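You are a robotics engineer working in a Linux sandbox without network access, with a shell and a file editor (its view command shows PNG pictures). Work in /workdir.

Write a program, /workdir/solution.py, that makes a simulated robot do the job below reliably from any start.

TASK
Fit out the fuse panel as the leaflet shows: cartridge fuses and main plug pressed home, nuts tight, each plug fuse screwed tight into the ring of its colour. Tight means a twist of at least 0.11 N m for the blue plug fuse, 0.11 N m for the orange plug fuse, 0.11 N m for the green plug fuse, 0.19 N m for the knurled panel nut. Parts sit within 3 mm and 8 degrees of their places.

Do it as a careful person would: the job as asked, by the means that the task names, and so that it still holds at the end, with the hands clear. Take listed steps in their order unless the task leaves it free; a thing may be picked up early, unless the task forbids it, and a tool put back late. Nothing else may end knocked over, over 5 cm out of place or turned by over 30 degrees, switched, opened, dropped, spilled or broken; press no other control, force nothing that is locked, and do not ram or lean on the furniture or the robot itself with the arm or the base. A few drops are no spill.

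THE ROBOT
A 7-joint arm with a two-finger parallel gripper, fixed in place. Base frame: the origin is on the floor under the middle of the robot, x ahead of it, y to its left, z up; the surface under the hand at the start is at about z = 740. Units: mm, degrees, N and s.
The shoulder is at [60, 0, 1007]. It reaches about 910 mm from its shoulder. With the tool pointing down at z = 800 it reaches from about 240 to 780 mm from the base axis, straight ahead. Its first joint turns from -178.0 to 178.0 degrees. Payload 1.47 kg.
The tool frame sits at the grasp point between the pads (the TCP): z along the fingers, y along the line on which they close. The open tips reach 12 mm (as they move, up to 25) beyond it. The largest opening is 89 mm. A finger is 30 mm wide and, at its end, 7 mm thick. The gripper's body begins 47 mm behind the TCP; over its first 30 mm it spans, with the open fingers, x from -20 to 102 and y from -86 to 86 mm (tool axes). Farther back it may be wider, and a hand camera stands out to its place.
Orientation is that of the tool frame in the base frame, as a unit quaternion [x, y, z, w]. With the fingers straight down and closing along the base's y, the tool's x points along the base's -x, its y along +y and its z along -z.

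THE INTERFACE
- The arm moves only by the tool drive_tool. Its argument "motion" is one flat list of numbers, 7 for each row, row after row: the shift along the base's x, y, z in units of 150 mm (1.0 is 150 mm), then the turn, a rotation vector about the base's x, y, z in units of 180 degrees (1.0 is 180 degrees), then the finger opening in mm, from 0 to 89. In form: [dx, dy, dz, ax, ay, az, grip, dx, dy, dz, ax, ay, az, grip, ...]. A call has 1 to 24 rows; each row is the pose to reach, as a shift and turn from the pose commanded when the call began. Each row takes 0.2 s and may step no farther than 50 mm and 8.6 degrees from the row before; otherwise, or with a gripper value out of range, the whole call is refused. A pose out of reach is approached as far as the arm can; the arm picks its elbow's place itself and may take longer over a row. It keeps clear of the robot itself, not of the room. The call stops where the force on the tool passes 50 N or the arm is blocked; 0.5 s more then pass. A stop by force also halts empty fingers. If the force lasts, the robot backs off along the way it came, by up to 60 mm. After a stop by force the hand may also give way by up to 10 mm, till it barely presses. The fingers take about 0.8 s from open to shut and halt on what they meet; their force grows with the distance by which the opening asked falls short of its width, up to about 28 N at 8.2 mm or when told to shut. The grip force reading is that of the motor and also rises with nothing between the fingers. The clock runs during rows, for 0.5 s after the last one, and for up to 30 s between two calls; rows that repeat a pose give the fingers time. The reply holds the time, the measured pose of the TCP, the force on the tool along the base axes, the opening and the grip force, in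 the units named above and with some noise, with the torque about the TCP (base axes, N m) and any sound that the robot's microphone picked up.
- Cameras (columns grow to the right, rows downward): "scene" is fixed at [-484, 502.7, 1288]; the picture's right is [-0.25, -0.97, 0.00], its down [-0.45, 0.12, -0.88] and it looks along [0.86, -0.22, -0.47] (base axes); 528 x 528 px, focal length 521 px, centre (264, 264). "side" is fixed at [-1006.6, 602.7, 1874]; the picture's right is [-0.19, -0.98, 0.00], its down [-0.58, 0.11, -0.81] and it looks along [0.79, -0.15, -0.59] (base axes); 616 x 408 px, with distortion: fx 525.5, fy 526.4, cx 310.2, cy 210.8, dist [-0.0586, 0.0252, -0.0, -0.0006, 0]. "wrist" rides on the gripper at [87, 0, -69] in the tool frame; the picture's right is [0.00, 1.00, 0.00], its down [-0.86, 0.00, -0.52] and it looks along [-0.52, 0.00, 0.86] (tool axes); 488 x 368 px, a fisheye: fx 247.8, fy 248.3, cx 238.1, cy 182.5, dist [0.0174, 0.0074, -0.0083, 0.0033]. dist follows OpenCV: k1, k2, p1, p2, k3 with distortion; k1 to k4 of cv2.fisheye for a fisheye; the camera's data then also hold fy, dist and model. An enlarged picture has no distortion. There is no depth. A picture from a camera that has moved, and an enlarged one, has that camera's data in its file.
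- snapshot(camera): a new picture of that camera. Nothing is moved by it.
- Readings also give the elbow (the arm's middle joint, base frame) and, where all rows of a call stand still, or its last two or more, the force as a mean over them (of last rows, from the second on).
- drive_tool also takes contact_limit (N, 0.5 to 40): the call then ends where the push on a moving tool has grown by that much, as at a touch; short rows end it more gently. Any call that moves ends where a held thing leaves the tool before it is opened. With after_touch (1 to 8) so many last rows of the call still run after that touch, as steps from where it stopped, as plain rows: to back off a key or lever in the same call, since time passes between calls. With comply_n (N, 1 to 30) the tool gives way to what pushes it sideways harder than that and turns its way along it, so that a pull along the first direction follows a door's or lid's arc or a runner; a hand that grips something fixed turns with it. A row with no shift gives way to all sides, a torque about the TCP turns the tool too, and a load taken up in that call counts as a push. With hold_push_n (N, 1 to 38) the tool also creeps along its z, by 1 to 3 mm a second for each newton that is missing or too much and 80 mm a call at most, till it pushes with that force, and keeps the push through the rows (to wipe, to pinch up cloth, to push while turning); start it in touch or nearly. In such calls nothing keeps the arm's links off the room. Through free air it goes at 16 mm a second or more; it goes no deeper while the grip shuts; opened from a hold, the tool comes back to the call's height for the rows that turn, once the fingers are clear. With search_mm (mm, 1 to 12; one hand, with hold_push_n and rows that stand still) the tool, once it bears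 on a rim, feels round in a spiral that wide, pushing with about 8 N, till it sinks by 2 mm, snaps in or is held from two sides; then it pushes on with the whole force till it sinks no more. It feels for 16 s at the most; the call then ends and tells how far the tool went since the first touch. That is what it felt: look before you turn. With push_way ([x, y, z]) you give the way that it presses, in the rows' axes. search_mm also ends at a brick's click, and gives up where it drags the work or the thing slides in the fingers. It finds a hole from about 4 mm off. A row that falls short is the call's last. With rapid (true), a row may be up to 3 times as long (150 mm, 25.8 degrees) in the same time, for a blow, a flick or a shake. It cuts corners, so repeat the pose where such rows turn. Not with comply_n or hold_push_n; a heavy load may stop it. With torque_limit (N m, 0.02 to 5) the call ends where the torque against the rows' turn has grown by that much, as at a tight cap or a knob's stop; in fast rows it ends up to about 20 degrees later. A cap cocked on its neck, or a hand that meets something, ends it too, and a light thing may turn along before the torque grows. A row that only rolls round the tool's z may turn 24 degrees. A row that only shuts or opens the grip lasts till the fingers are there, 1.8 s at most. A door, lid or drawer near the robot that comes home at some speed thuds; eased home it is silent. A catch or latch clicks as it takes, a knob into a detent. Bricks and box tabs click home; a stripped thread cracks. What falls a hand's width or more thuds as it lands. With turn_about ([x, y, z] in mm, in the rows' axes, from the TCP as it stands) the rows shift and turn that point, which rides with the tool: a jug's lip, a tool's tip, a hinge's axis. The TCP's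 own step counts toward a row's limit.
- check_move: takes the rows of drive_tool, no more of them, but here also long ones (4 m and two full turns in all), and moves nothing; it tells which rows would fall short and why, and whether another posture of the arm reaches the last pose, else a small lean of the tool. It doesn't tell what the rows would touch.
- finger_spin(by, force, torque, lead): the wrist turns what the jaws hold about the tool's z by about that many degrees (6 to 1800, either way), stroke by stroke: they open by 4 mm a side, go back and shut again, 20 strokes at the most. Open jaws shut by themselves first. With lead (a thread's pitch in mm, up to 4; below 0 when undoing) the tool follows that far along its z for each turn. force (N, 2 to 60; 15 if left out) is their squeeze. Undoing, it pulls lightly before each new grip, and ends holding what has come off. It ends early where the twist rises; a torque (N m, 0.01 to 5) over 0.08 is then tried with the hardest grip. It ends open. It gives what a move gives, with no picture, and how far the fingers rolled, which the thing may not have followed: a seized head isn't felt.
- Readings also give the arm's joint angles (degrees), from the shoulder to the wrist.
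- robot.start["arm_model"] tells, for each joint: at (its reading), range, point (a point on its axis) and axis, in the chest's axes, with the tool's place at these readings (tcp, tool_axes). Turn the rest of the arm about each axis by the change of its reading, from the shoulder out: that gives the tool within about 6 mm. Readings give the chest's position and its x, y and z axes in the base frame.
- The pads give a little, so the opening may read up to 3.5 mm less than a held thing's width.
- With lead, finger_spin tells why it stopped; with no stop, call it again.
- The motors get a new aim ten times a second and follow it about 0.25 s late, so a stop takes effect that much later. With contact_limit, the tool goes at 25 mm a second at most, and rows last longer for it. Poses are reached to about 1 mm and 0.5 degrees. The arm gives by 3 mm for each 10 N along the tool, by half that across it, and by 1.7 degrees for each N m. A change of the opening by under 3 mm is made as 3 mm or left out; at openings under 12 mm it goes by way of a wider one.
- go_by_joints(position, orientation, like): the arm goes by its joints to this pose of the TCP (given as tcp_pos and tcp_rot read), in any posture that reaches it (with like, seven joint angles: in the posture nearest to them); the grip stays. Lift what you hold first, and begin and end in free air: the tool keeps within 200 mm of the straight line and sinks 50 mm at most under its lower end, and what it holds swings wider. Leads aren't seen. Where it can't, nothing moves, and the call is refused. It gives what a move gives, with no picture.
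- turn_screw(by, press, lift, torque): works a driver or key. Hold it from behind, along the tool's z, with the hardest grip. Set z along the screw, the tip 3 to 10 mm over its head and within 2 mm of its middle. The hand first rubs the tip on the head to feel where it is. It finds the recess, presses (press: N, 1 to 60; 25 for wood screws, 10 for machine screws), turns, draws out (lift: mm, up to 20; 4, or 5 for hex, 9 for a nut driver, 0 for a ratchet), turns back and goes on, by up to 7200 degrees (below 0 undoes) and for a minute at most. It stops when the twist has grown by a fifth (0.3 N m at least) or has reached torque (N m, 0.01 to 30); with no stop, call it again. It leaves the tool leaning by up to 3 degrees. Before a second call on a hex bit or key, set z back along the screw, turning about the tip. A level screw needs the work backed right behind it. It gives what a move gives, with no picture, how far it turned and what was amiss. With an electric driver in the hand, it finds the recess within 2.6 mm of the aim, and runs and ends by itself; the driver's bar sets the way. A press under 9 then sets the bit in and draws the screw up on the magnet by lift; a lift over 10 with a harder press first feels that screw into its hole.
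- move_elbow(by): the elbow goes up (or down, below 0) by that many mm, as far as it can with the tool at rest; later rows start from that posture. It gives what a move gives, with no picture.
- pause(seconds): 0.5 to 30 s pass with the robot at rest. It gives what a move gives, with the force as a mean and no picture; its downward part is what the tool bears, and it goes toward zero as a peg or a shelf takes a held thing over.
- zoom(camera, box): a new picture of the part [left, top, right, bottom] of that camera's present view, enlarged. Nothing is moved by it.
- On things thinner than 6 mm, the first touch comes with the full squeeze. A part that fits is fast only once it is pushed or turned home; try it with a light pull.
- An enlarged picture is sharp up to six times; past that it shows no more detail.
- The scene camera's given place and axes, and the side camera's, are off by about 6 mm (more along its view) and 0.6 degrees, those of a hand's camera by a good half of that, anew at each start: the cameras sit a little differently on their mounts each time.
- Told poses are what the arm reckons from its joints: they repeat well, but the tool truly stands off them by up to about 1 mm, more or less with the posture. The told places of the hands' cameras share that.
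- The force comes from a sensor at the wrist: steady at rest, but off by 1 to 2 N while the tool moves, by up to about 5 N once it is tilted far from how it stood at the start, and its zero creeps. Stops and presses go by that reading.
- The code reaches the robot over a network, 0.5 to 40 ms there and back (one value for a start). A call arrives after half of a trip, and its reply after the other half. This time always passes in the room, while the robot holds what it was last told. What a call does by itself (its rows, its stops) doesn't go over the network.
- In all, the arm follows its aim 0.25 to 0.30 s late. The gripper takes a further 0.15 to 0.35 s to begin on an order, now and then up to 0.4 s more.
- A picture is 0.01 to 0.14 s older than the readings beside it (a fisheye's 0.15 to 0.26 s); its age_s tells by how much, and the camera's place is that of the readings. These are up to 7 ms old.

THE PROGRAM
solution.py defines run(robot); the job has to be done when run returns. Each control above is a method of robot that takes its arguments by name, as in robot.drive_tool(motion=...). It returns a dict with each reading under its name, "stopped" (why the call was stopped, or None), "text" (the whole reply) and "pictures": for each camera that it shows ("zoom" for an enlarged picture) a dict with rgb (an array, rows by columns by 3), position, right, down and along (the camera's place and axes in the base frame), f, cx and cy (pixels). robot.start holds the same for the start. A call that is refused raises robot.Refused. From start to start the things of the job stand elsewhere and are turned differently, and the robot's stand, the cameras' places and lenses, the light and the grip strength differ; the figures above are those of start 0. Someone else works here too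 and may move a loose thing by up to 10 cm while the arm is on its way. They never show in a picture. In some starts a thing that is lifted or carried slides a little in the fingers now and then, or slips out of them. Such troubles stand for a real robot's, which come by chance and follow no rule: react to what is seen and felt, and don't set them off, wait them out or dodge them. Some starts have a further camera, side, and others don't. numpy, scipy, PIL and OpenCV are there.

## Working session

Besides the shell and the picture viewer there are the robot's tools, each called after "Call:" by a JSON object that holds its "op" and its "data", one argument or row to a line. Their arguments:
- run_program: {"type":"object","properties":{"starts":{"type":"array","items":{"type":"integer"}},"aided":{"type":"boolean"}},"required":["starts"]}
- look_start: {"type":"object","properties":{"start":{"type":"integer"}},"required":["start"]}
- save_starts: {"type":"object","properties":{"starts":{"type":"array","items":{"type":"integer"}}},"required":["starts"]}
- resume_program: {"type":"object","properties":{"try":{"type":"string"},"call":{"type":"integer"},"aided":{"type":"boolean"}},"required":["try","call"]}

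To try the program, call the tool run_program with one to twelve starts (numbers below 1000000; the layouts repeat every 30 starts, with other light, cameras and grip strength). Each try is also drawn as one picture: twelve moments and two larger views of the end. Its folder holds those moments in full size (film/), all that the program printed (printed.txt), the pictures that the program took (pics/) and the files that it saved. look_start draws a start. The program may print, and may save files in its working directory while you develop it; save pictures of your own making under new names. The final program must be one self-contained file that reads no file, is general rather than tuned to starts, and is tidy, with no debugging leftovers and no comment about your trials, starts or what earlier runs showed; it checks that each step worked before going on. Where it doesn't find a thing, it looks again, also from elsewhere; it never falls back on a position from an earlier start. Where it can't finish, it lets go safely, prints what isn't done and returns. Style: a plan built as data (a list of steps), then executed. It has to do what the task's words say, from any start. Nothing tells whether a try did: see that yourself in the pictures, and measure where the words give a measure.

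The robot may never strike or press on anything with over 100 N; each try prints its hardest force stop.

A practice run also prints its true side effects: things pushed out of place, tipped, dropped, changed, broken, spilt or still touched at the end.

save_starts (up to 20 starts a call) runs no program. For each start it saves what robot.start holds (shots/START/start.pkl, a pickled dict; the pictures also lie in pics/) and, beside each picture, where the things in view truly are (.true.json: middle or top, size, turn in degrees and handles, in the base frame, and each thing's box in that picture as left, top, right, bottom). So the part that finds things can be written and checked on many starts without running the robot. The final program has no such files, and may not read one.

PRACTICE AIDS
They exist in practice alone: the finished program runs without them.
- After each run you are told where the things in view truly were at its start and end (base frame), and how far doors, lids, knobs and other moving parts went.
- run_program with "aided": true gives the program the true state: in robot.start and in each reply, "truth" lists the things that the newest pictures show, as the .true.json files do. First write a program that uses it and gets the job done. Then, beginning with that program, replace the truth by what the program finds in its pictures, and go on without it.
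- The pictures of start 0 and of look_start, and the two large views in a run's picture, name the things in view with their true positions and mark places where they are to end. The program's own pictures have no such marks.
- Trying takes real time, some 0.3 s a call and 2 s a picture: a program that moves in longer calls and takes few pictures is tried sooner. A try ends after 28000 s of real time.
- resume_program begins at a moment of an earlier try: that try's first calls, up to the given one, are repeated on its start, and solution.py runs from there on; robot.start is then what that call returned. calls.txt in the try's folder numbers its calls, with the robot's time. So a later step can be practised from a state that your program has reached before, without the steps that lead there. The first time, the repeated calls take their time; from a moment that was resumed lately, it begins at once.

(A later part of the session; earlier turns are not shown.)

```bash
cd /workdir; cat src/h_fitting.py
```

```text
# ---------------------------------------------------------------- fitting parts to the panel

@dataclass(frozen=True)
class Press:
    force: float


@dataclass(frozen=True)
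class Screw:
    pitch: float
    torque: float
    lift: float  # how far the open fingers must rise to swing clear of the part's neighbours


@dataclass(frozen=True, eq=False)
class Step:
    title: str
    kind: Optional[Kind]  # None for the plug fuse of the ring's colour
    seat: np.ndarray  # the part's final pose in the panel's frame
    fasten: Union[Press, Screw, None] = None


class Fitter(Handler):
    """Carries out the steps of a plan."""

    ATTEMPTS = 12
    STROKE_END = 168.0  # the last joint's angle at the end of a stroke
    HOME = 2.5  # how far above its seat a fitted part may be measured

    def sight_panel(self, hidden):
        """The panel's pose as seen past the load. A grazing view only tells whether it is still in its place."""
        bench, view = self.bench, self.camera.snapshot()
        view.cover.append(hidden)
        known, panel = bench.panel, bench.follow_panel([view])
        if panel is None:
            raise Trouble('the panel has moved')
        if angle(view.pose[:3, 2], -UP) > 58 and apart(panel, known) < 7:
            panel = bench.panel = known
        return panel

    def insert(self, step):
        """Puts the load into its seat and returns its pose there, or None if this grip will not do."""
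        arm, bench, kind, load = self.arm, self.bench, step.kind, self.load
        for _ in range(3):
            seat = bench.panel @ step.seat
            tools, cost = self.seat_costs(kind, [inverse(load.held)], [load.width], seat, bench.terrain())
            if not np.isfinite(cost.min()):
                return None
            cost += 0.03 * np.abs(posture(tools)[1] - arm.stance[5])
            self.travel(within_reach(shift(z=kind.entry + 24) @ tools[cheapest(cost)]), rest=2)
            self.check_load()
            pose = arm.pose @ load.held
            panel = bench.panel if kind is PANEL_COVER else self.sight_panel(carry(pose, kind.points))
            goal = kind.nearest(pose, panel @ step.seat) @ inverse(load.held)
            if np.linalg.norm(turn_between(tools[cheapest(cost)], goal)) < 5 and self.feel_in(step, goal):
                return arm.pose @ load.held
        raise Trouble(f'the {kind.name} did not go in')

    def thread_takes(self):
        """Starts the load on its thread and tries it with a light pull."""
        arm = self.arm
        self.turn(arm.pose @ self.load.held, 60, 12, torque_limit=0.1)
        before = arm.pose
        arm.reach(shift(z=3) @ before, 1.5)
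        taken = (arm.pose - before)[2, 3] < 1.5 and arm.force[2] < -2.5
        log('  pulled', (arm.pose - before)[2, 3], arm.force)  #DEV
        arm.drive(line(arm.aim, before, 8))
        return taken

    def feel_in(self, step, goal):
        """Lowers the load at the goal. If it lands on the rim, tries round the lowest landing so far."""
        arm, kind = self.arm, step.kind
        grid = spin(z=bearing(goal[:3, 0])) @ np.diag([0.9, 1.0, 1, 1])
        untried = list(carry(grid, [(along, across, 0) for along in range(-6, 7) for across in range(-3, 4)]))
        lowest = np.array([0, 0, np.inf])
        for _ in range(9):
            untried.sort(key=lambda offset: np.hypot(*(offset - lowest)[:2]))
            trial = shift(*untried.pop(0)) @ goal
            over = shift(z=kind.entry + 2.5) @ trial
            for stop in (within_reach(shift(z=6.5) @ over), shift(z=3) @ over, over):
                if not arm.reach(stop, 8):
                    raise Trouble(f'the {kind.name} did not get over its seat')
            unloaded = arm.force
            start = arm.pose  #DEV
            arm.reach(shift(z=-4) @ trial, 1.3, contact_limit=3.5)
            if not arm.holding:
                raise Trouble(f'the {kind.name} has slipped out')
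            log('  felt', (trial - goal)[:2, 3], 'height', arm.pose[2, 3] - goal[2, 3], 'side', (start[:3, 3] - goal[:3, 3])[:2], (arm.pose[:3, 3] - goal[:3, 3])[:2], arm.force)  #DEV
            landing = ((arm.bear(kind.push, unloaded) if kind.push else arm.pose) - goal)[:3, 3]
            doubtful = (abs(landing[2] - kind.inside) < 1.5 and isinstance(step.fasten, Screw)
                        and posture(arm.pose)[2] < 15 and arm.joints[6] < 100)
            if self.thread_takes() if doubtful else landing[2] < kind.inside:
                return True
            if landing[2] < lowest[2] - 0.4:
                lowest = landing
            landed = arm.pose
            arm.reach(shift(z=4) @ landed, 4)
            if (arm.force - unloaded)[2] < -4:  # it holds against the lift, so it has caught after all
                log('  caught', arm.force)  #DEV
                arm.drive(line(arm.aim, landed, 8))
                return True
        arm.reach(shift(z=14) @ arm.pose, 7)
        return False

    def bring(self, step, pose=None):
        """Fetches a part, takes a better hold of it if need be, and puts it into its seat."""
        for _ in range(4):
            pose = self.locate(step.kind) if pose is None else pose
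            self.pick(step.kind, pose, self.bench.panel @ step.seat)
            pose = self.insert(step)
            if pose is not None:
                return pose
            self.set_down()
        raise Trouble(f'no grip takes the {step.kind.name} to its seat')

    def upright_tool(self, step, roll):
        """The plain grip, from straight above, on a seated part: the one nearest to this roll."""
        grip = min(step.kind.grips, key=lambda grip: grip.cost)
        tools = self.bench.panel @ step.seat @ np.array(step.kind.twins) @ grip.tool
        _, rolls, lean, _ = posture(tools)
        unfit = (lean > 3) | (np.abs(rolls) > self.STROKE_END)
        return tools[np.argmin(np.abs(rolls - roll) + 1000 * unfit)], grip.width

    def press(self, step):
        """Presses a part home with the shut fingertips, which also tell how deep it sits."""
        arm = self.arm
        tool, _ = self.upright_tool(step, arm.stance[5])
        crown = carry(self.bench.panel @ step.seat, step.kind.points)[:, 2].max()
        tool[2, 3] = crown + tip_reach(0)
        self.travel(within_reach(shift(z=26) @ tool), rest=0)
        arm.fingers(0)
        arm.reach(shift(z=14) @ tool, 6, contact_limit=4)
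        unloaded, snaps = arm.force, arm.snaps
        arm.reach(shift(z=-4) @ tool, 1.5, contact_limit=4)
        for force in (step.fasten.force, step.fasten.force + 10):
            height = arm.bear(force, unloaded)[2, 3] - tool[2, 3]
            log('  pressed', force, 'height', height, 'snaps', arm.snaps - snaps)  #DEV
            if arm.snaps > snaps:
                break
        self.withdraw()
        if not -3.5 < height < (3.5 if arm.snaps > snaps else 2.2):
            raise Trouble(f'the {step.kind.name} is not pressed home')

    def turn(self, axis, degrees, stride, pitch=0.0, **limits):
        """Turns the gripped part clockwise about the upright through `axis`; returns how far the hand went."""
        arm, before, joint = self.arm, self.arm.pose, self.arm.joints[6]
        start = frame(before[:3, 3], arm.aim[:3, :3])
        if posture(start)[2] < 1.2:
            axis = frame(axis[:3, 3], (start @ DOWN)[:3, :3])
        else:
            stride = min(stride, 8)
        if apart(arm.aim, start) > 1.5:
            arm.drive([start])
        count = max(1, int(np.ceil(degrees / stride)))
        arm.drive([axis @ shift(z=-pitch * turn / 360) @ spin(z=-turn) @ inverse(axis) @ start
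                   for turn in np.arange(1, count + 1) * degrees / count], **limits)
        rolled = arm.joints[6] - joint
        return rolled + wrap(-turn_between(before, arm.pose)[2] - rolled)

    def turn_back(self, point, width, lift):
        """Opens the fingers and brings them square over the point again, with the wrist turned back."""
        arm = self.arm
        arm.fingers(width + self.RELEASE)
        clear = frame(point + lift * UP, plumb(arm.pose)[:3, :3])
        rows = [clear @ spin(z=-15 * row) for row in range(2 * int((arm.joints[6] + self.STROKE_END + 2) // 30) + 1)]
        if arm.drive(line(arm.aim, clear, 11) + rows):
            arm.reach(shift(z=-lift) @ rows[-1], 3, contact_limit=4)
        if np.linalg.norm(arm.pose[:3, 3] - point) > 2.8:
            raise Trouble('the fingers met something')

    def tighten(self, axis, torque, zero):
        """Turns on in small steps while the part resists. True once it has borne more than the torque."""
        twists = []
        while len(twists) < 6 or (len(twists) < 34 and max(twists) > 0.08):
            self.turn(axis, 3, 3)
            twists.append(self.arm.twist - zero)
            log('    twist', twists[-1], self.arm.joints[6], self.arm.force, self.arm.pose[2, 3])  #DEV
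            if sum(twists[-3:]) / 3 > torque + 0.06 or twists[-1] > torque + 0.17:
                return True
        # Where the pads slip over the corners of the head before that, the peaks tell.
        return np.mean(sorted(twists)[-3:]) > torque + 0.03

    def screw(self, step, pose):
        """Turns a part down its thread, stroke by stroke, until it is tight."""
        arm, kind, thread = self.arm, step.kind, step.fasten
        axis = self.bench.panel @ step.seat
        tool, width = self.upright_tool(step, -self.STROKE_END)
        left = pose[2, 3] - axis[2, 3]
        if self.load and posture(arm.pose)[2] < 7 and apart(arm.pose, shift(z=left) @ tool) < 3:
            self.load = None
        else:
            if self.load:
                self.let_go()
            arm.fingers(width + self.RELEASE)
            self.travel(within_reach(shift(z=left + 35) @ tool), rest=0)
            self.close_on(shift(z=left) @ tool, width)
        for _ in range(20):
            room, free = self.STROKE_END - arm.joints[6], (left - 1.5) / thread.pitch * 360
            degrees, stride = (min(room, free), 16) if free > 20 else (room, 7)
            went = self.turn(axis, degrees, stride, thread.pitch, torque_limit=0.1)
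            left -= went * thread.pitch / 360
            log('  stroke', went, 'left', left, 'z', arm.pose[2, 3], 'off', (arm.pose - axis)[:2, 3], arm.force, 'twist', arm.twist, arm.width, arm.reply['grasp_force'], arm.reply['stopped'])  #DEV
            snug = bool(arm.reply['stopped']) or arm.twist > 0.14
            if left < -3.5 or not (snug or went > degrees - 20):
                break
            if snug or degrees > room - 30:
                self.turn_back(tool[:3, 3] + max(left, -1) * UP, width, thread.lift)
                zero = arm.mean_twist() if snug else 0
                self.shut_on(width)
                if snug and self.tighten(axis, thread.torque, zero):
                    self.let_go()
                    return
        raise Trouble(f'the {kind.name} does not get tight')

    def inspect(self, step):
        """The pose of the part on or near the step's seat, or None. It is measured against the panel."""
        bench, kind = self.bench, step.kind
        seat = bench.panel @ step.seat
        if kind is PANEL_COVER:
            pose, views = self.examine_cover(seat)
            if pose is None or pose[2, 3] > seat[2, 3] + 5:
                return pose
            panel = bench.follow_panel(views, PANEL_CASE[:1] + moved(COVER_PLATE[:1], step.seat, True) + PANEL_TOPS)
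        else:
            shown = [(look, points) for look, points in kind.shape
                     if seat[2, 3] < BENCH + RIM or carry(seat, points)[:, 2].max() > BENCH + COVER_TOP + 3]
            first = self.look_at(seat[:3, 3] + 8 * UP, kind.radius + 18)
            views = [first, self.look_at(seat[:3, 3] + 8 * UP, kind.radius + 18, first)]
            wide = self.camera.snapshot()
            wide.cover.append(carry(shift(z=3) @ seat, kind.points))
            panel = bench.follow_panel([wide])
            pose, quality = measure(kind, shown, [bench.panel @ step.seat], views, 9, (3, 3, 4, 6, 6, 6))
            log('inspect', quality, report(self, kind, pose))  #DEV
            if quality < 0.3:
                return None
        return kind.tidy(pose if panel is None else bench.panel @ inverse(panel) @ pose)

    def sits(self, step, pose, highest):
        if pose is None:
            return False
        aside, above, askew = step.kind.miss(pose, self.bench.panel @ step.seat)
        log('  sits', aside, above, askew)  #DEV
        return aside < 2.5 and -3 < above < highest and askew < (2 if step.kind is PANEL_COVER else 7)

    def ring_colour(self, step):
        """The colour of the ring round a socket."""
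        middle = self.bench.panel @ shift(*step.seat[:2, 3], COVER_TOP)
        ring = carry(middle, lathe((23.7, 0)))
        views = []
        for _ in range(2):
            views.append(self.look_at(middle[:3, 3], 45, *views))
            shares = {colour: sample(views[-1].look(colour), views[-1].project(ring)).mean() for colour in COLOURS}
            second, best = sorted(shares, key=shares.get)[-2:]
            log('ring', shares)  #DEV
            if shares[best] > shares[second] + 0.25:
                return best
        raise Trouble('the colour of the ring is not clear')

    def attempt(self, step, again):
        bench, kind = self.bench, step.kind
        pose = self.inspect(step) if again else None
        if not self.sits(step, pose, kind.inside if step.fasten else self.HOME):
            pose = self.bring(step, pose)
        if isinstance(step.fasten, Screw):
            self.screw(step, pose)
        elif self.load:
            self.let_go()
        if isinstance(step.fasten, Press):
            self.press(step)
        bench.fitted[step.title] = (kind, step.seat)
        try:
            pose = self.inspect(step)
        finally:
            del bench.fitted[step.title]
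        if not self.sits(step, pose, self.HOME):
            raise Trouble(f'the {kind.name} does not sit right')
        bench.forget(pose[:3, 3])
        bench.lost.clear()
        bench.fitted[step.title] = (kind, inverse(bench.panel) @ pose)
        if kind is PANEL_COVER:
            bench.cover = None

    def carry_out(self, step):
        """Does one step; after a mishap it frees the hand, looks round again and tries anew."""
        for number in range(self.ATTEMPTS):
            try:
                log('=====', step.title, number)  #DEV
                if number:
                    self.free_hand()
                if self.bench is None:
                    self.begin()
                if number or not self.surveys:
                    self.survey()
                if step.kind is None:
                    step = replace(step, kind=PLUG_FUSES[self.ring_colour(step)])
                self.attempt(step, number > 0)
                return True
            except MISHAPS as mishap:
                print(f'{step.title}: {mishap}')
        return False

    def finish(self):
        """Lets go of anything held and takes the hand well clear of the work."""
        try:
            self.free_hand()
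            if self.bench is not None:
                self.travel(self.hub())
        except MISHAPS as mishap:
            print(f'while clearing the hand: {mishap}')


# ---------------------------------------------------------------- the job

PLAN = [
    *[Step(f'cartridge fuse {number}', CARTRIDGE_FUSE, shift(*at, 23) @ spin(y=90), Press(force=15))
      for number, at in enumerate(CLIPS, 1)],
    Step('cover', PANEL_COVER, shift(z=RIM)),
    *[Step(f'nut {number}', PANEL_NUT, shift(*at, 44.3), Screw(pitch=1.0, torque=0.19, lift=0))
      for number, at in enumerate(STUDS, 1)],
    *[Step(f'plug fuse {number}', None, shift(*at, 35), Screw(pitch=3.6, torque=0.11, lift=19))
      for number, at in enumerate(SOCKETS, 1)],
    Step('main plug', PLUG, shift(*MAIN_SOCKET, 45) @ spin(z=90), Press(force=22)),
]


def run(robot):
    fitter = Fitter(robot)
    remaining = list(PLAN)
    remaining = prepare(fitter, remaining)  #DEV
    while remaining and fitter.carry_out(remaining[0]):
        print(f'done: {remaining.pop(0).title}')
    fitter.finish()
    if remaining:
        print('not done: ' + ', '.join(step.title for step in remaining))
```

```bash
cd /workdir; cat src/d_parts.py; sed -n 300,312p src/g_handling.py; cat src/b_shapes.py
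```

```text
# ---------------------------------------------------------------- parts

@dataclass(frozen=True, eq=False)
class Grip:
    """A way to hold a part: the tool's pose in the part's frame."""
    tool: np.ndarray
    width: float
    cost: float


def grips(anchor, width, pitches, depths, slides=(0, -7, 7), natural=0, cost=0.0):
    """Grips that close along the y of an anchor in the part, pitched about that line."""
    made = []
    for pitch, depth, slide in itertools.product(pitches, depths, slides):
        tool = anchor @ spin(y=pitch) @ DOWN @ shift(slide, 0, depth - tip_reach(width))
        lean = abs(pitch - natural)
        oddness = 8 * (lean > 5) + 0.3 * lean + 2 * abs(depth - depths[0]) + 1.5 * abs(slide)
        made.append(Grip(tool, width, cost + oddness))
    return made


def end_grips(length):
    """Grips along a part's axis, for when it lies with its side against something."""
    return [grip for tilt in (90, -90) for grip in grips(spin(x=tilt), length, [0], (5, 3), range(-12, 13, 6), cost=60)]


def attitudes(tilts, spins=(0,)):
    """Ways to lie on the bench: each tilt toward all sides, with these turns about the own axis."""
    return [spin(z=heading) @ spin(x=tilt) @ spin(z=own) for tilt in tilts for own in spins
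            for heading in range(0, 360, 360 if tilt in (0, 180) else 24)]


@dataclass(frozen=True, eq=False)
class Kind:
    name: str
    shape: list
    marks: list  # sets of (look, radius) by which it shows from afar
    usual: list  # attitudes to try first
    others: list
    twins: list  # turns that leave it as it was
    grips: list
    stature: float  # how high it stands on the bench
    lean: float  # how far the tool may lean as it puts the part in
    rests: list  # attitudes in which it stays put when set down, the best first
    entry: float  # how far above its seat it first meets the panel
    inside: float  # how far above its seat it is sure to have found its way in
    push: float = 0.0  # the force that it takes to get there
    round: bool = True

    @cached_property
    def points(self):
        return np.vstack([points for _, points in self.shape])

    @cached_property
    def radius(self):
        return np.linalg.norm(self.points, axis=1).max()

    @cached_property
    def holds(self):
        return np.array([grip.tool for grip in self.grips])

    @cached_property
    def widths(self):
        return np.array([grip.width for grip in self.grips])

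    @cached_property
    def cloud(self):
        return np.vstack([scatter(points, 6 if self.radius < 50 else 12) for _, points in self.shape])

    def resting(self, attitude):
        """The poses in which it lies in this attitude on a floor through the origin."""
        lift = -carry(attitude, self.points)[:, 2].min()
        return shift(z=lift) @ attitude @ np.array(self.twins)

    def tidy(self, pose):
        """The same pose; a round part is spun so that its x axis is level."""
        if not self.round or abs(pose[2, 2]) > 0.9999:
            return pose
        level = unit(np.cross(UP, pose[:3, 2]))
        return frame(pose[:3, 3], np.c_[level, np.cross(pose[:3, 2], level), pose[:3, 2]])

    def nearest(self, pose, seat):
        """The pose on the seat that takes the least turning from this one."""
        twins = [seat @ twin for twin in self.twins]
        goal = max(twins, key=lambda twin: np.sum(twin[:3, :3] * pose[:3, :3]))
        if self.round:
            return frame(seat[:3, 3], (swing(pose[:3, 2], goal[:3, 2]) @ pose)[:3, :3])
        return goal

    def miss(self, pose, seat):
        """How far the part is off its seat: sideways, upward, and in degrees."""
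        goal = self.nearest(pose, seat)
        off = pose[:3, 3] - goal[:3, 3]
        return np.hypot(*off[:2]), off[2], np.linalg.norm(turn_between(goal, pose))


ALL_ROUND = [spin(z=turn) for turn in range(0, 360, 15)]
ANY_PITCH = range(-170, 181, 10)
PAD_CORNERS = (-11.5, 11.5)
CARTRIDGE_CORE = lathe(*[(5, along) for along in np.linspace(-23.5, 23.5, 13)], sides=8)
STRADDLE = 36  # an opening with which one finger is inside the case and the other outside

CARTRIDGE_FUSE = Kind(
    'cartridge fuse', CARTRIDGE, marks=[[('red', 10), ('brass', 24)]],
    usual=attitudes([90])[:8], others=attitudes([0, 35, 65]),
    twins=[flip @ twin for flip in (np.eye(4), DOWN) for twin in ALL_ROUND],
    grips=(grips(shift(), 13.7, range(10, 171, 10), (2.5, 4), natural=90)
           + grips(spin(x=90), 50.6, [0], (2, -2), range(-15, 16, 5), cost=30)
           + [grip for skew in (-12, -6, 6, 12) for grip in
              grips(spin(x=90) @ spin(z=skew), 52, [0], (2,), range(-9, 10, 3), cost=60)]
           + [grip for along in range(-20, 21, 5) for grip in
              grips(shift(z=along), 13.7, range(30, 91, 10), (3,), (0, 11), natural=90, cost=10 + abs(along) / 2)]
           + [grip for along in range(-21, 22, 3) for depth, cost in ((3, 30), (2, 110)) for grip in
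              grips(shift(z=along), 13.7, range(30, 91, 10), (depth,), (15,), natural=90, cost=cost + abs(along) / 2)]),
    stature=20, lean=6, rests=[spin(x=90)], entry=9.5, inside=7.7)
PANEL_COVER = Kind(
    'cover', COVER, marks=[], usual=[], others=[], twins=[np.eye(4)],
    grips=[grip for turn, width, cost in ((90, 10, 0), (270, 10, 0), (0, 42.5, 60), (180, 42.5, 60))
           for grip in grips(shift(HANDLE_X, 0, 13) @ spin(z=turn), width, [0], (8,), (0,), cost=cost)],
    stature=22, lean=9, rests=[spin()], entry=12, inside=4, round=False)
PANEL_NUT = Kind(
    'nut', NUT, marks=[[('steel', 11), ('foreign', 12)], [('shine', 11)]],
    usual=attitudes([0]), others=attitudes([20, 45, 70, 90, 120, 150, 180]), twins=ALL_ROUND,
    grips=(grips(shift(z=2.5), 23.7, ANY_PITCH, (5.5, 3.5, 1.5))
           + grips(shift(z=2.5), 23.7, (-140, -50, -40, 40, 50, 140), (1.5,), PAD_CORNERS, cost=10)
           + grips(shift(z=2.5), 23.7, (-135, -45, 45, 135), (1.5,), (-3, 3), cost=10)
           + end_grips(14.6)),
    stature=15, lean=10, rests=[spin(x=tilt) for tilt in (0, 90, 104)], entry=8.8, inside=8)
PLUG_FUSES = {colour: Kind(
    f'{colour} plug fuse', plug_fuse(colour), marks=[[(colour, 16)]],
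    usual=attitudes([0]), others=attitudes([25, 55, 80, 110, 145, 180]), twins=ALL_ROUND,
    grips=(grips(shift(z=11), 32.9, ANY_PITCH, (5, 3))
           + grips(shift(z=11), 32.9, (-140, 140), (3,), PAD_CORNERS, cost=10)
           + end_grips(36.3)),
    stature=36, lean=51, rests=[spin(x=tilt) for tilt in (0, 80, 105)], entry=19, inside=10)
    for colour in COLOURS}
PLUG = Kind(
    'main plug', MAIN_PLUG, marks=[[('ruddy', 21), ('black', 21)], [('black', 20)]],
    usual=attitudes([0], range(0, 180, 20)), others=attitudes([38, 125]) + attitudes([38, 75, 125, 180], (45, 90, 135)),
    twins=[np.eye(4), spin(z=180)],
    grips=(grips(shift(z=13), 11.8, [0], (7,))
           + grips(shift(z=14), 11.8, [-20, -10, 10, 20], (3.5,), cost=4)
           + [grip for turn in range(0, 180, 15) for grip in
              grips(shift(z=-2) @ spin(z=turn), 42.6, ANY_PITCH, (4,), cost=25)]),
    stature=44, lean=35, rests=[spin(x=38), spin(), spin(x=125), spin(y=95)], entry=13.5, inside=9.5, push=9,
    round=False)
KINDS = [CARTRIDGE_FUSE, PLUG, *PLUG_FUSES.values(), PANEL_NUT]


@cache
def pushes(sideways):
    """Ways to move a cartridge along x with a fingertip: the tool's poses, its openings and their costs.

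    Lengthwise, the tip hooks over the rear end, the steeper and farther the surer, or at a pinch rubs on the top.
    Sideways, it lies flat on the middle and rolls the cartridge.
    """
    hooks = [(0, reach) for reach in ((10, 18, 25) if sideways else (-3, -15, -27))]
    hooks += [] if sideways else itertools.product((16, 25, 35, 45), (3, 5, 8, 12))
    made = []
    for (slope, reach), roll, yaw, side in itertools.product(hooks, (-10, 0, 10), (0, 180), (-1, 0, 1)):
        opening = STRADDLE * abs(side)
        touch = spin(x=roll) @ shift(z=7) @ spin(y=-slope) @ shift(15 - reach, side * (opening / 2 + 3.5))
        cost = abs(roll) + (2000 / slope + 150 / reach if slope else 100.0 if sideways else 300.0)
        made.append((touch @ spin(z=yaw) @ DOWN @ shift(z=-tip_reach(opening)), opening, cost))
    return tuple(map(np.array, zip(*made)))
                               if seen.kind is not kind or not near(seen.point, [point], 5)]
            if pose is not None and not bench.is_fitted(pose[:3, 3]):
                bench.sightings.append(Sighting(kind, pose[:3, 3], 2.0))
                return pose
            bench.barren.append(point)
        raise Trouble(f'the {kind.name} is not where it was seen')

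    # ---- taking hold

    def seat_costs(self, kind, holds, widths, seat, terrain):
        """For each way of holding (the tool in the part's frame) and each twin: the tool at the seat, and its cost."""
        tools = seat @ np.array(kind.twins)[None] @ np.array(holds)[:, None]
        _, roll, lean, _ = posture(tools)


# ---------------------------------------------------------------- shapes
# A shape is a list of convex pieces (look, corner points), painted in this order.

def lathe(*profile, at=(0, 0), sides=32):
    """A body of revolution through these (radius, height) pairs."""
    turn = np.arange(sides) * 2 * np.pi / sides
    return np.vstack([np.c_[at[0] + r * np.cos(turn), at[1] + r * np.sin(turn), np.full(sides, z)]
                      for r, z in profile])


def slab(xs, ys, zs, corner=0.0):
    """A box between these bounds, its upright edges rounded by `corner`."""
    if not corner:
        return np.array(list(itertools.product(xs, ys, zs)), float)
    centres = itertools.product((xs[0] + corner, xs[1] - corner), (ys[0] + corner, ys[1] - corner))
    return np.vstack([lathe(*[(corner, z) for z in zs], at=c, sides=12) for c in centres])


def scatter(solid, spacing):
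    """Points all over a convex solid, about this far apart."""
    corners = solid[np.unique(np.round(solid / spacing * 1.5), axis=0, return_index=True)[1]]
    shares = np.linspace(0, 1, int(np.ptp(solid, axis=0).max() / spacing * 1.5) + 2)[:, None, None, None]
    points = np.vstack([corners, (corners + shares * (corners[:, None] - corners)).reshape(-1, 3)])
    kept = np.unique(np.round(points / spacing), axis=0, return_index=True)[1]
    return np.vstack([corners, points[kept[kept >= len(corners)]]])


def moved(shape, pose, plain=False):
    return [(None if plain else look, carry(pose, points)) for look, points in shape]


def standing_on(look, shape, margin):
    """The shape with a rim of its surroundings."""
    points = np.vstack([points for _, points in shape])
    low, high = points.min(0) - margin, points.max(0) + margin
    return [(look, slab((low[0], high[0]), (low[1], high[1]), (0,)))] + shape


SOCKETS = [(35, 32), (90, 32), (35, -32), (90, -32)]
STUDS = [(-137, 0), (137, 0)]
CLIPS = [(-96.6, 26.1), (-96.6, -26.1)]
MAIN_SOCKET = (-45, 0)
CLEARING = -62  # where a cartridge that lies along a side wall has room for a finger at either end
RIM, SOCKET_TOP, COVER_TOP, STUD_TOP = 34.0, 36.0, 37.0, 45.5

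CLIP_BLOCKS = [[carry(shift(x, y) @ spin(z=turn), slab((inner, 29), (-10.1, 10.1), heights))
                for inner, heights in ((14, (10, 15)), (17, (25.5,)))] for x, y in CLIPS for turn in (0, 180)]
PANEL_CASE = [
    ('grey', slab((-151.7, 151.7), (-65.8, 65.8), (0, RIM), 6)),
    ('dark', slab((-149.5, 149.5), (-63.2, 63.2), (RIM - 0.3,), 3)),
    ('light', slab((11, 114.2), (-57.9, 57.9), (4, 15))),
    *[('copper', np.vstack(blocks)) for blocks in CLIP_BLOCKS],
    *[(None, lathe((18.7, 15), (18.7, SOCKET_TOP), at=at)) for at in SOCKETS],
    (None, lathe((22, 10), (22, SOCKET_TOP), at=MAIN_SOCKET)),
]
PANEL_TOPS = [
    *[piece for at in SOCKETS for piece in (('light', lathe((18.9, SOCKET_TOP), at=at)),
                                            ('dark', lathe((13.4, SOCKET_TOP - 1), at=at)))],
    (None, lathe((22, SOCKET_TOP), at=MAIN_SOCKET)),
    *[('dark', lathe((3.1, SOCKET_TOP + 0.6), at=(MAIN_SOCKET[0], y))) for y in (-11, 11)],
    *[(None, lathe((radius, RIM - 1), (radius, top), at=at))
      for at in STUDS for radius, top in ((6, RIM), (3.2, STUD_TOP))],
]
PANEL = PANEL_CASE + PANEL_TOPS
PANEL_SOLIDS = [
    slab((-152, 152), (-66, 66), (0, 7)),
    slab((-130, -63), (-41, 41), (0, 10)),
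    *[slab((-152, 152), (63 * side, 71 * side), (0, RIM)) for side in (-1, 1)],
    *[slab((149 * side, 157 * side), (-66, 66), (0, RIM)) for side in (-1, 1)],
    *[block for blocks in CLIP_BLOCKS for block in blocks],
    *[points for look, points in PANEL[2:] if look != 'copper'],
]

COVER_PLATE = [
    ('grey', slab((-152.1, 152.1), (-66.1, 66.1), (0, 3), 6)),
    ('light', slab((-130.3, -73.3), (20, 56.2), (3,))),
    *[piece for at in SOCKETS for piece in (('ring', lathe((25.9, 3), at=at)), (None, lathe((21.5, 3), at=at)))],
    (None, lathe((23.5, 3), at=MAIN_SOCKET)),
]
HANDLE_X = -3.5
COVER_HANDLE = [('black', slab((HANDLE_X - 4.8, HANDLE_X + 4.8), (-21.5, 21.5), (3, 22.5)))]
COVER = COVER_PLATE + COVER_HANDLE

CARTRIDGE = [
    ('brass', lathe((6.6, -25.3), (7, -24.7), (7, -13.3))),
    ('red', lathe((6.6, -13.3), (6.6, 13.3))),
    ('brass', lathe((7, 13.3), (7, 24.7), (6.6, 25.3))),
]
NUT = [
    ('dark', lathe((3.3, -7.3))),
    ('steel', lathe((7.5, -7.3), (7.5, -2.3))),
    ('steel', lathe((12.2, -2.3), (12.2, 6), (11.9, 7.3))),
    ('polish', lathe((12.05, 6.5))),
    ('dark', lathe((3.35, 6.4))),
]
MAIN_PLUG = [
    *[('copper', lathe((2, -22), (3, -21), (3, -7), at=(x, 0), sides=12)) for x in (-11, 11)],
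    ('black', lathe((21.25, -7), (21.25, 0.8), (19.75, 2.3))),
    ('ruddy', np.vstack([slab((-18.8, 18.8), (-5.9, 5.9), (3.3, 20.5), 2),
                         slab((-17.3, 17.3), (-4.4, 4.4), (22.2,), 1)])),
]


def plug_fuse(colour):
    return [('brass', lathe((4.5, -18), (9.8, -15), (12.9, -12), (12.9, 3.8))),
            (colour, lathe((16.3, 3.8), (16.3, 16.5), (15.1, 18))),
            ('label', lathe((9.6, 18.3)))]


BOARD = [
    ('pine', slab((-58, 58), (-125, 125), (0, 8))),
    (None, slab((-31, 31), (61, 121), (0, 24))),
    *[('dark', lathe((3.5, 24), at=(0, y))) for y in (80, 102)],
    *[(None, slab(xs, (y - 10, y + 10), (0, 14))) for y in (18.5, -29) for xs in ((-24, -15), (15, 24))],
]
BOARD_SIGN = [(None, slab((-50, 50), (-70, 60), (0,))),
              *[piece for y in (18.5, -29) for piece in moved(CARTRIDGE, shift(0, y, 21) @ spin(y=90))]]
BLOCK = [
    ('pine', slab((-58, 58), (-62, 62), (0, 22))),
    *[('dark', lathe((13.5, 22), at=at)) for at in itertools.product((-30, 30), (-32, 32))],
]
CARTON = [('navy', slab((-42.5, 42.5), (-20, 20), (0, 19))), ('light', slab((-37, 37), (-14, 14), (19,)))]
LEAFLET = [('label', np.vstack([slab((-210, 210), (0,), (0,)), slab((-210, 210), (134,), (265,))]))]
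LEAFLET_FOOT = [('grey', slab((-207, 207), (0, 16), (0,))), ('wood', slab((-230, 230), (-18, -2), (0,)))]
LEAFLET_BODY = np.vstack([LEAFLET[0][1], slab((-210, 210), (193,), (0,))])
LEAFLET_SOLIDS = [slab((-212, 212), (y - 2, 195), (2 * y + 10,)) for y in range(0, 135, 5)]


def tip_reach(opening):
    """How far the fingertips stand beyond the TCP."""
    return np.sqrt(55 ** 2 - (opening / 2 - 9.03) ** 2) - 30.04


def finger_solids(opening):
    inner, tip = opening / 2, tip_reach(opening)
    knee_y, knee_z = 55 + 0.35 * opening, -45 - 0.28 * opening
    end = slab((-15, 15), (inner, inner + 7), (tip, tip - 8))
    blade = slab((-15, 15), (inner, inner + 13.5), (tip - 8, tip - 38))
    link = np.vstack([slab((-13, 13), (inner + 2, inner + 18), (tip - 40,)),
                      slab((-13, 13), (knee_y,), (knee_z - 8, knee_z + 8)),
                      slab((-13, 13), (15,), (-70,))])
    return [solid * (1, side, 1) for solid in (end, blade, link) for side in (-1, 1)]


PALM = np.vstack([slab((-23, 23), (-51, 51), (-47,)), slab((-27, 27), (-51, 51), (-75,))])
HAND_SOLIDS = [
    np.vstack([slab((-23, 23), (-51, 51), (-47,)), slab((-37, 37), (-51, 51), (-152,))]),
    slab((-57, -34), (-18, 18), (-122, -83)),
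    slab((30, 110), (-14, 14), (-102, -64)),
    slab((-50, 50), (-52, 52), (-300, -170)),
]


@cache
def hand_cloud(opening):
    """Points on the two pads, and on the rest of the hand."""
    fingers = finger_solids(opening)
    return (np.vstack([scatter(solid, 6) for solid in fingers[:4]]),
            np.vstack([scatter(solid, 22) for solid in fingers[4:] + HAND_SOLIDS]))


@cache
def pad_track(opening):
    """Dense points all over what the pads sweep as they come in along the fingers."""
    across, tip = np.linspace(-15, 15, 21), tip_reach(opening)
    track = np.vstack([slab(across, opening / 2 + np.linspace(0, thickness, 5), tip - np.arange(start, end, 2))
                       for thickness, start, end in ((7, 0, 8), (13.5, 8, 60))])
    return np.vstack([track, track * (1, -1, 1)])
```

```bash
cd /workdir; cat dev/tr.sh dev/lg.sh; cat src/z_dev.py; grep -n "refused" runs/043_start80/printed.txt runs/043_start80/log.txt | head; cat src/a_geometry.py
```

```text
#!/bin/bash
# tr.sh RUN from to : compact trace
awk -v a=$2 -v b=$3 '{t=$1; sub(/\/.*/,"",t); if(t+0>0) T=t+0} T>=a && T<=b' /workdir/runs/$1/trace.txt | grep -v -e cam-reading -e sightings -e '  ! ' | sed -e "s/\"stopped in row \([0-9]*\)[^\"]*\"/STOP\1/" -e "s/'stops so far[^']*'//" -e "s/'mean force[^']*'//" -e 's/  */ /g' -e 's/\[ /[/g' -e 's/ \]/]/g' -e 's/\[\]//' -e "s/'contact_limit'/c/" -e "s/'torque_limit'/t/" -e 's/, / /g' | cut -c1-${4:-190}
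#!/bin/bash
# lg.sh RUN [from] [to] : compact log
awk -F/ -v a=${2:-0} -v b=${3:-99999} '$1>=a && $1<=b' /workdir/runs/$1/log.txt | grep -v -e sightings -e ' board ' -e ' block ' -e ' carton ' -e 'as much as' -e 'follow panel 0.[5-9]' -e 'follow panel 1' -e ' hover 0.[6-9]' -e ' hover 1' -e '>> done' -e ' wall ' | sed -e 's/stopped in row.*/STOP/' -e 's#^\([0-9]*\)/[0-9]*#\1#' -e 's/  */ /g' -e 's/\[ /[/g' -e 's/ \]/]/g' | awk '/stroke/{n++; if(n>1 && $0~/None/) next} /=====/{n=0} $2=="twist"{tw=tw" "$3; next} {if(tw!=""){print "   tw" substr(tw,1,150); tw=""} print}' | cut -c1-${4:-170}


# ---------------------------------------------------------------- development only
import builtins, pickle, time, os, json
np.set_printoptions(precision=2, suppress=True, linewidth=200)
_dev = dict(log=None, trace=None, arm=None, n=0, t0=time.time(), truth={}, on=False)


def log(*a):
    s = ' '.join(f'{v:.2f}' if isinstance(v, (float, np.floating)) else str(v) for v in a)
    if not _dev['on']:
        if _dev.get('say'): builtins.print(s)
        return
    t = _dev['arm'].reply['t']
    for f in (_dev['log'], _dev['trace']): builtins.print(f'{t:.0f}/{time.time() - _dev["t0"]:.0f}', s, file=f, flush=True)


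def print(*a):
    builtins.print(*a)
    if _dev['on']: log('>>', *a)


def six(pose):
    return np.r_[pose[:3, 3], turn_between(np.eye(4), pose)]


def trace(arm, rows, last, limits):
    if not _dev['on']: return
    r = arm.reply; known = ('t', 'tcp_pos', 'tcp_rot', 'contact_force', 'moment', 'width', 'grasp_force', 'joint angles', 'elbow', 'chest position', 'chest axes', "joints allow a turn about the tool's z of")
    extra = [l for l in r['text'].split('\n') if l.split(':')[0] not in known and not l.startswith('truth')]
    builtins.print('   ', r['t'], len(rows), limits or '', 'p', arm.pose[:3, 3], 'lag', last[:3, 3] - arm.pose[:3, 3], 'F', r['contact_force'], 'Mz', r['moment'][2], 'w', r['width'], 'q', np.round(r['joint angles']).astype(int), extra, file=_dev['trace'], flush=True)
    odd = [l for l in extra if not l.startswith(('mean force', 'stops so far')) and 'as much as was asked' not in l and limits != 'elbow']
    if odd: log('      !', odd)


def draw(tag, views, shape, pose, stacked=False):
    if not _dev['on']: return
    ims = []
    for view in views[:5]:
        z = 2 if view.fisheye else 1
        im = np.ascontiguousarray(cv2.resize(view.picture['rgb'][:, :, ::-1], None, fx=z, fy=z, interpolation=cv2.INTER_CUBIC))
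        m = edge_marks(view, ordered(shape, pose, view, stacked), pose, 0.7)
        for u, w in zip((view.project(carry(pose, m[:, :3])) + .5) * z - .5, m[:, 7]): cv2.circle(im, (int(u[0] * 16), int(u[1] * 16)), 14, (0, 255, 0) if w > .2 else (255, 0, 255), -1, cv2.LINE_AA, 4)
        ims.append(im)
    h = max(i.shape[0] for i in ims); _dev['n'] += 1
    cv2.imwrite(f'd{_dev["n"]:03d}_{_dev["arm"].reply["t"]:.0f}_{tag.split()[-1]}.jpg', np.hstack([np.pad(i, ((0, h - i.shape[0]), (0, 0), (0, 0))) for i in ims]), [1, 85])


def keep(tag, views, bench, *more):
    if not _dev['on']: return
    _dev['n'] += 1
    pickle.dump(dict(views=[(v.picture, v.cover) for v in views], fix=views[0].eye.fix, wood=views[0].eye.wood, panel=bench.panel, fitted={k: (v[0].name, v[1]) for k, v in bench.fitted.items()}, more=more), open(f'k{_dev["n"]:03d}_{tag}.pkl', 'wb'))


def keep_measure(kind, shape, guesses, views, limit, spread, axes):
    if not _dev['on']: return
    vs = [({**v.picture, 'rgb': cv2.imencode('.png', v.picture['rgb'])[1]}, v.cover) for v in views]
    pickle.dump(dict(kind=kind.name, shape=shape, guesses=guesses, views=vs, limit=limit, spread=spread, axes=axes, fix=views[0].eye.fix, wood=views[0].eye.wood, truth=_dev['truth']), open(f'm{_dev["n"] + 1:03d}.pkl', 'wb'))


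def report(handler, kind, pose):
    s = f'at {carry(inverse(handler.bench.panel), pose[:3, 3]).round(1)} tilt {angle(pose[:3, 2], UP):.1f}'
    name = {'nut': 'knurled panel nut', 'cover': 'panel cover'}.get(kind.name, kind.name)
    c = carry(pose, (0, 0, 11.3)) if kind is PANEL_COVER else pose[:3, 3]
    T = [t for t in _dev['truth'] if t['name'] == name]
    if T:
        t = min(T, key=lambda t: np.linalg.norm(c - t['centre'])); s += f' err {(c - t["centre"]).round(1)} t{t.get("tilt")}'
    return s


def prepare(fitter, steps):
    _dev.update(on=True, log=open('log.txt', 'w'), trace=open('trace.txt', 'w'), arm=fitter.arm, t0=time.time())
    call = fitter.arm.call

    def spy(control, **kw):
        r = call(control, **kw)
        if 'truth' in r and r.get('pictures'): _dev['truth'] = r['truth']
        if control in ('zoom', 'snapshot'):
            p = list(r['pictures'].values())[0]; a = fitter.arm
            builtins.print('    pic', control, 'cam-reading', np.array(p['position']) - (a.pose @ fitter.camera.mount)[:3, 3], file=_dev['trace'], flush=True)
        return r
    fitter.arm.call = spy
    drops = json.load(open('/workdir/dev/drops.json')).get(','.join(f'{v:.0f}' for v in fitter.arm.robot.start['tcp_pos']), []) if os.path.exists('/workdir/dev/drops.json') else []
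    plan = json.load(open('/workdir/dev/drops.json')).get('*', {})
    rng = np.random.default_rng(int(fitter.arm.robot.start['pictures']['wrist']['rgb'].sum()) + plan.get('seed', 0))
    drops += [[title, rng.uniform(a, b)] for title, a, b in plan.get('drops', [])]
    if 'pick' in plan: drops += plan['pick'][int(os.getcwd().split('start')[-1].split('/')[0]) % len(plan['pick'])] if 'start' in os.getcwd() else plan['pick'][int(rng.integers(len(plan['pick'])))]
    if 'only' in plan: steps = [s for s in steps if s.title in plan['only']]
    if plan.get('resume'):
        attempt = fitter.attempt; fitter.attempt = lambda step, again: attempt(step, True)
    if 'board' in plan:
        begin = fitter.begin
        def spy_begin():
            begin(); x, y, yaw = plan['board']; fitter.bench.things['board'] = (BOARD, shift(x, y, BENCH) @ spin(z=yaw))
        fitter.begin = spy_begin
    if 'fail' in plan:
        feel_in = fitter.feel_in
        def spy_feel(step, goal):
            if plan['fail'].get(step.title, 0) > 0:
                plan['fail'][step.title] -= 1; return False
            return feel_in(step, goal)
        fitter.feel_in = spy_feel
    if 'attempts' in plan: fitter.ATTEMPTS = plan['attempts']
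    log('drops', drops, os.getcwd())
    insert, travel, now = fitter.insert, fitter.travel, {}

    def spy_insert(step):
        now['title'] = step.title
        return insert(step)

    def spy_travel(goal, rest=1):
        title, arm = now.pop('title', None), fitter.arm
        hit = [d for d in drops if d[0] == title]
        if not hit: return travel(goal, rest)
        if len(hit[0]) > 2:
            drops.remove(hit[0]); x, y, z, yaw = hit[0][1:]; load = fitter.load
            at = fitter.bench.panel @ shift(x, y, z) @ spin(z=yaw) @ inverse(shift(*PLAN[[s.title for s in PLAN].index(title)].seat[:3, 3])) @ PLAN[[s.title for s in PLAN].index(title)].seat
            tool = load.kind.nearest(goal @ load.held, at) @ inverse(load.held)
            travel(shift(z=20) @ tool); arm.reach(tool, 3, contact_limit=3); arm.rest()
            log('TEST DROP', report(fitter, load.kind, arm.pose @ load.held))
            arm.fingers(arm.width + 6); arm.reach(shift(z=25) @ arm.pose); arm.fingers(0)
            raise Trouble('test drop')
        drops.remove(hit[0]); arm.raise_elbow(); rows = fitter.route(goal)
        run = np.r_[0, np.cumsum([apart(a, b) for a, b in zip(rows, rows[1:])])]
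        left = [np.hypot(*(r - goal)[:2, 3]) for r in rows]; hit[0][1] = min(hit[0][1], left[0] - 1)
        n = next(i for i, d in enumerate(left) if d <= hit[0][1])
        share = (left[n - 1] - hit[0][1]) / max(left[n - 1] - left[n], 1e-6) if n else 1
        part = line(rows[n - 1], rows[n], 2) if n else [rows[0]]
        arm.drive(rows[:n] + [part[min(len(part) - 1, int(share * len(part)))]] * 2)
        log('TEST DROP', report(fitter, fitter.load.kind, arm.pose @ fitter.load.held))
        arm.fingers(arm.width + 12); arm.fingers(0)
        raise Trouble('test drop')
    fitter.insert, fitter.travel = spy_insert, spy_travel
    return steps
runs/043_start80/printed.txt:6:plug fuse 1: drive_tool was refused: row 1 steps farther than a row can; nothing moved
runs/043_start80/log.txt:126:578/954 >> plug fuse 1: drive_tool was refused: row 1 steps farther than a row can; nothing moved
"""Fit out the fuse panel: cartridge fuses, cover, nuts, plug fuses, main plug.

Lengths are in mm and angles in degrees. A pose is a 4 x 4 matrix in the base frame.
"""
import itertools
from contextlib import suppress
from dataclasses import dataclass, replace
from functools import cache, cached_property
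from typing import Optional, Union

import cv2
import numpy as np
from scipy.ndimage import map_coordinates
from scipy.spatial.transform import Rotation
from scipy.stats import siegelslopes

BENCH = 740.0
UP = np.array([0.0, 0.0, 1.0])


class Trouble(Exception):
    """An attempt did not work out."""


MISHAPS = (Trouble, ValueError, cv2.error)  # a picture that shows nothing of use can also upset the arithmetic


# ---------------------------------------------------------------- geometry

def frame(at=(0, 0, 0), axes=None):
    pose = np.eye(4)
    pose[:3, 3] = at
    if axes is not None:
        pose[:3, :3] = axes
    return pose


def shift(x=0.0, y=0.0, z=0.0):
    return frame((x, y, z))


def spin(x=0.0, y=0.0, z=0.0):
    """The turn by this rotation vector."""
    return frame(axes=cv2.Rodrigues(np.radians([x, y, z]))[0])


def nudge(six):
    return shift(*six[:3]) @ spin(*six[3:])


def inverse(pose):
    return np.linalg.inv(pose)


def carry(pose, points):
    return np.asarray(points, float) @ pose[:3, :3].T + pose[:3, 3]


def turned(pose, turn):
    """The pose after a turn, given in base axes, about its own origin."""
    return frame(pose[:3, 3], turn[:3, :3] @ pose[:3, :3])


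def turn_between(old, new):
    return Rotation.from_matrix(new[:3, :3] @ old[:3, :3].T).as_rotvec(degrees=True)


def unit(vector):
    return vector / np.maximum(np.linalg.norm(vector, axis=-1, keepdims=True), 1e-9)


def angle(a, b):
    return np.degrees(np.arccos(np.clip(np.sum(unit(a) * unit(b), axis=-1), -1, 1)))


def swing(a, b):
    """The shortest turn that takes direction a to direction b."""
    return spin(*unit(np.cross(a, b)) * angle(a, b))


def bearing(vector):
    return np.degrees(np.arctan2(vector[1], vector[0]))


def wrap(degrees):
    return (degrees + 180) % 360 - 180


def apart(a, b):
    return np.linalg.norm(a[:3, 3] - b[:3, 3])


def ramp(value, low, high):
    return np.clip((value - low) / (high - low), 0, 1)


DOWN = spin(x=180)
```

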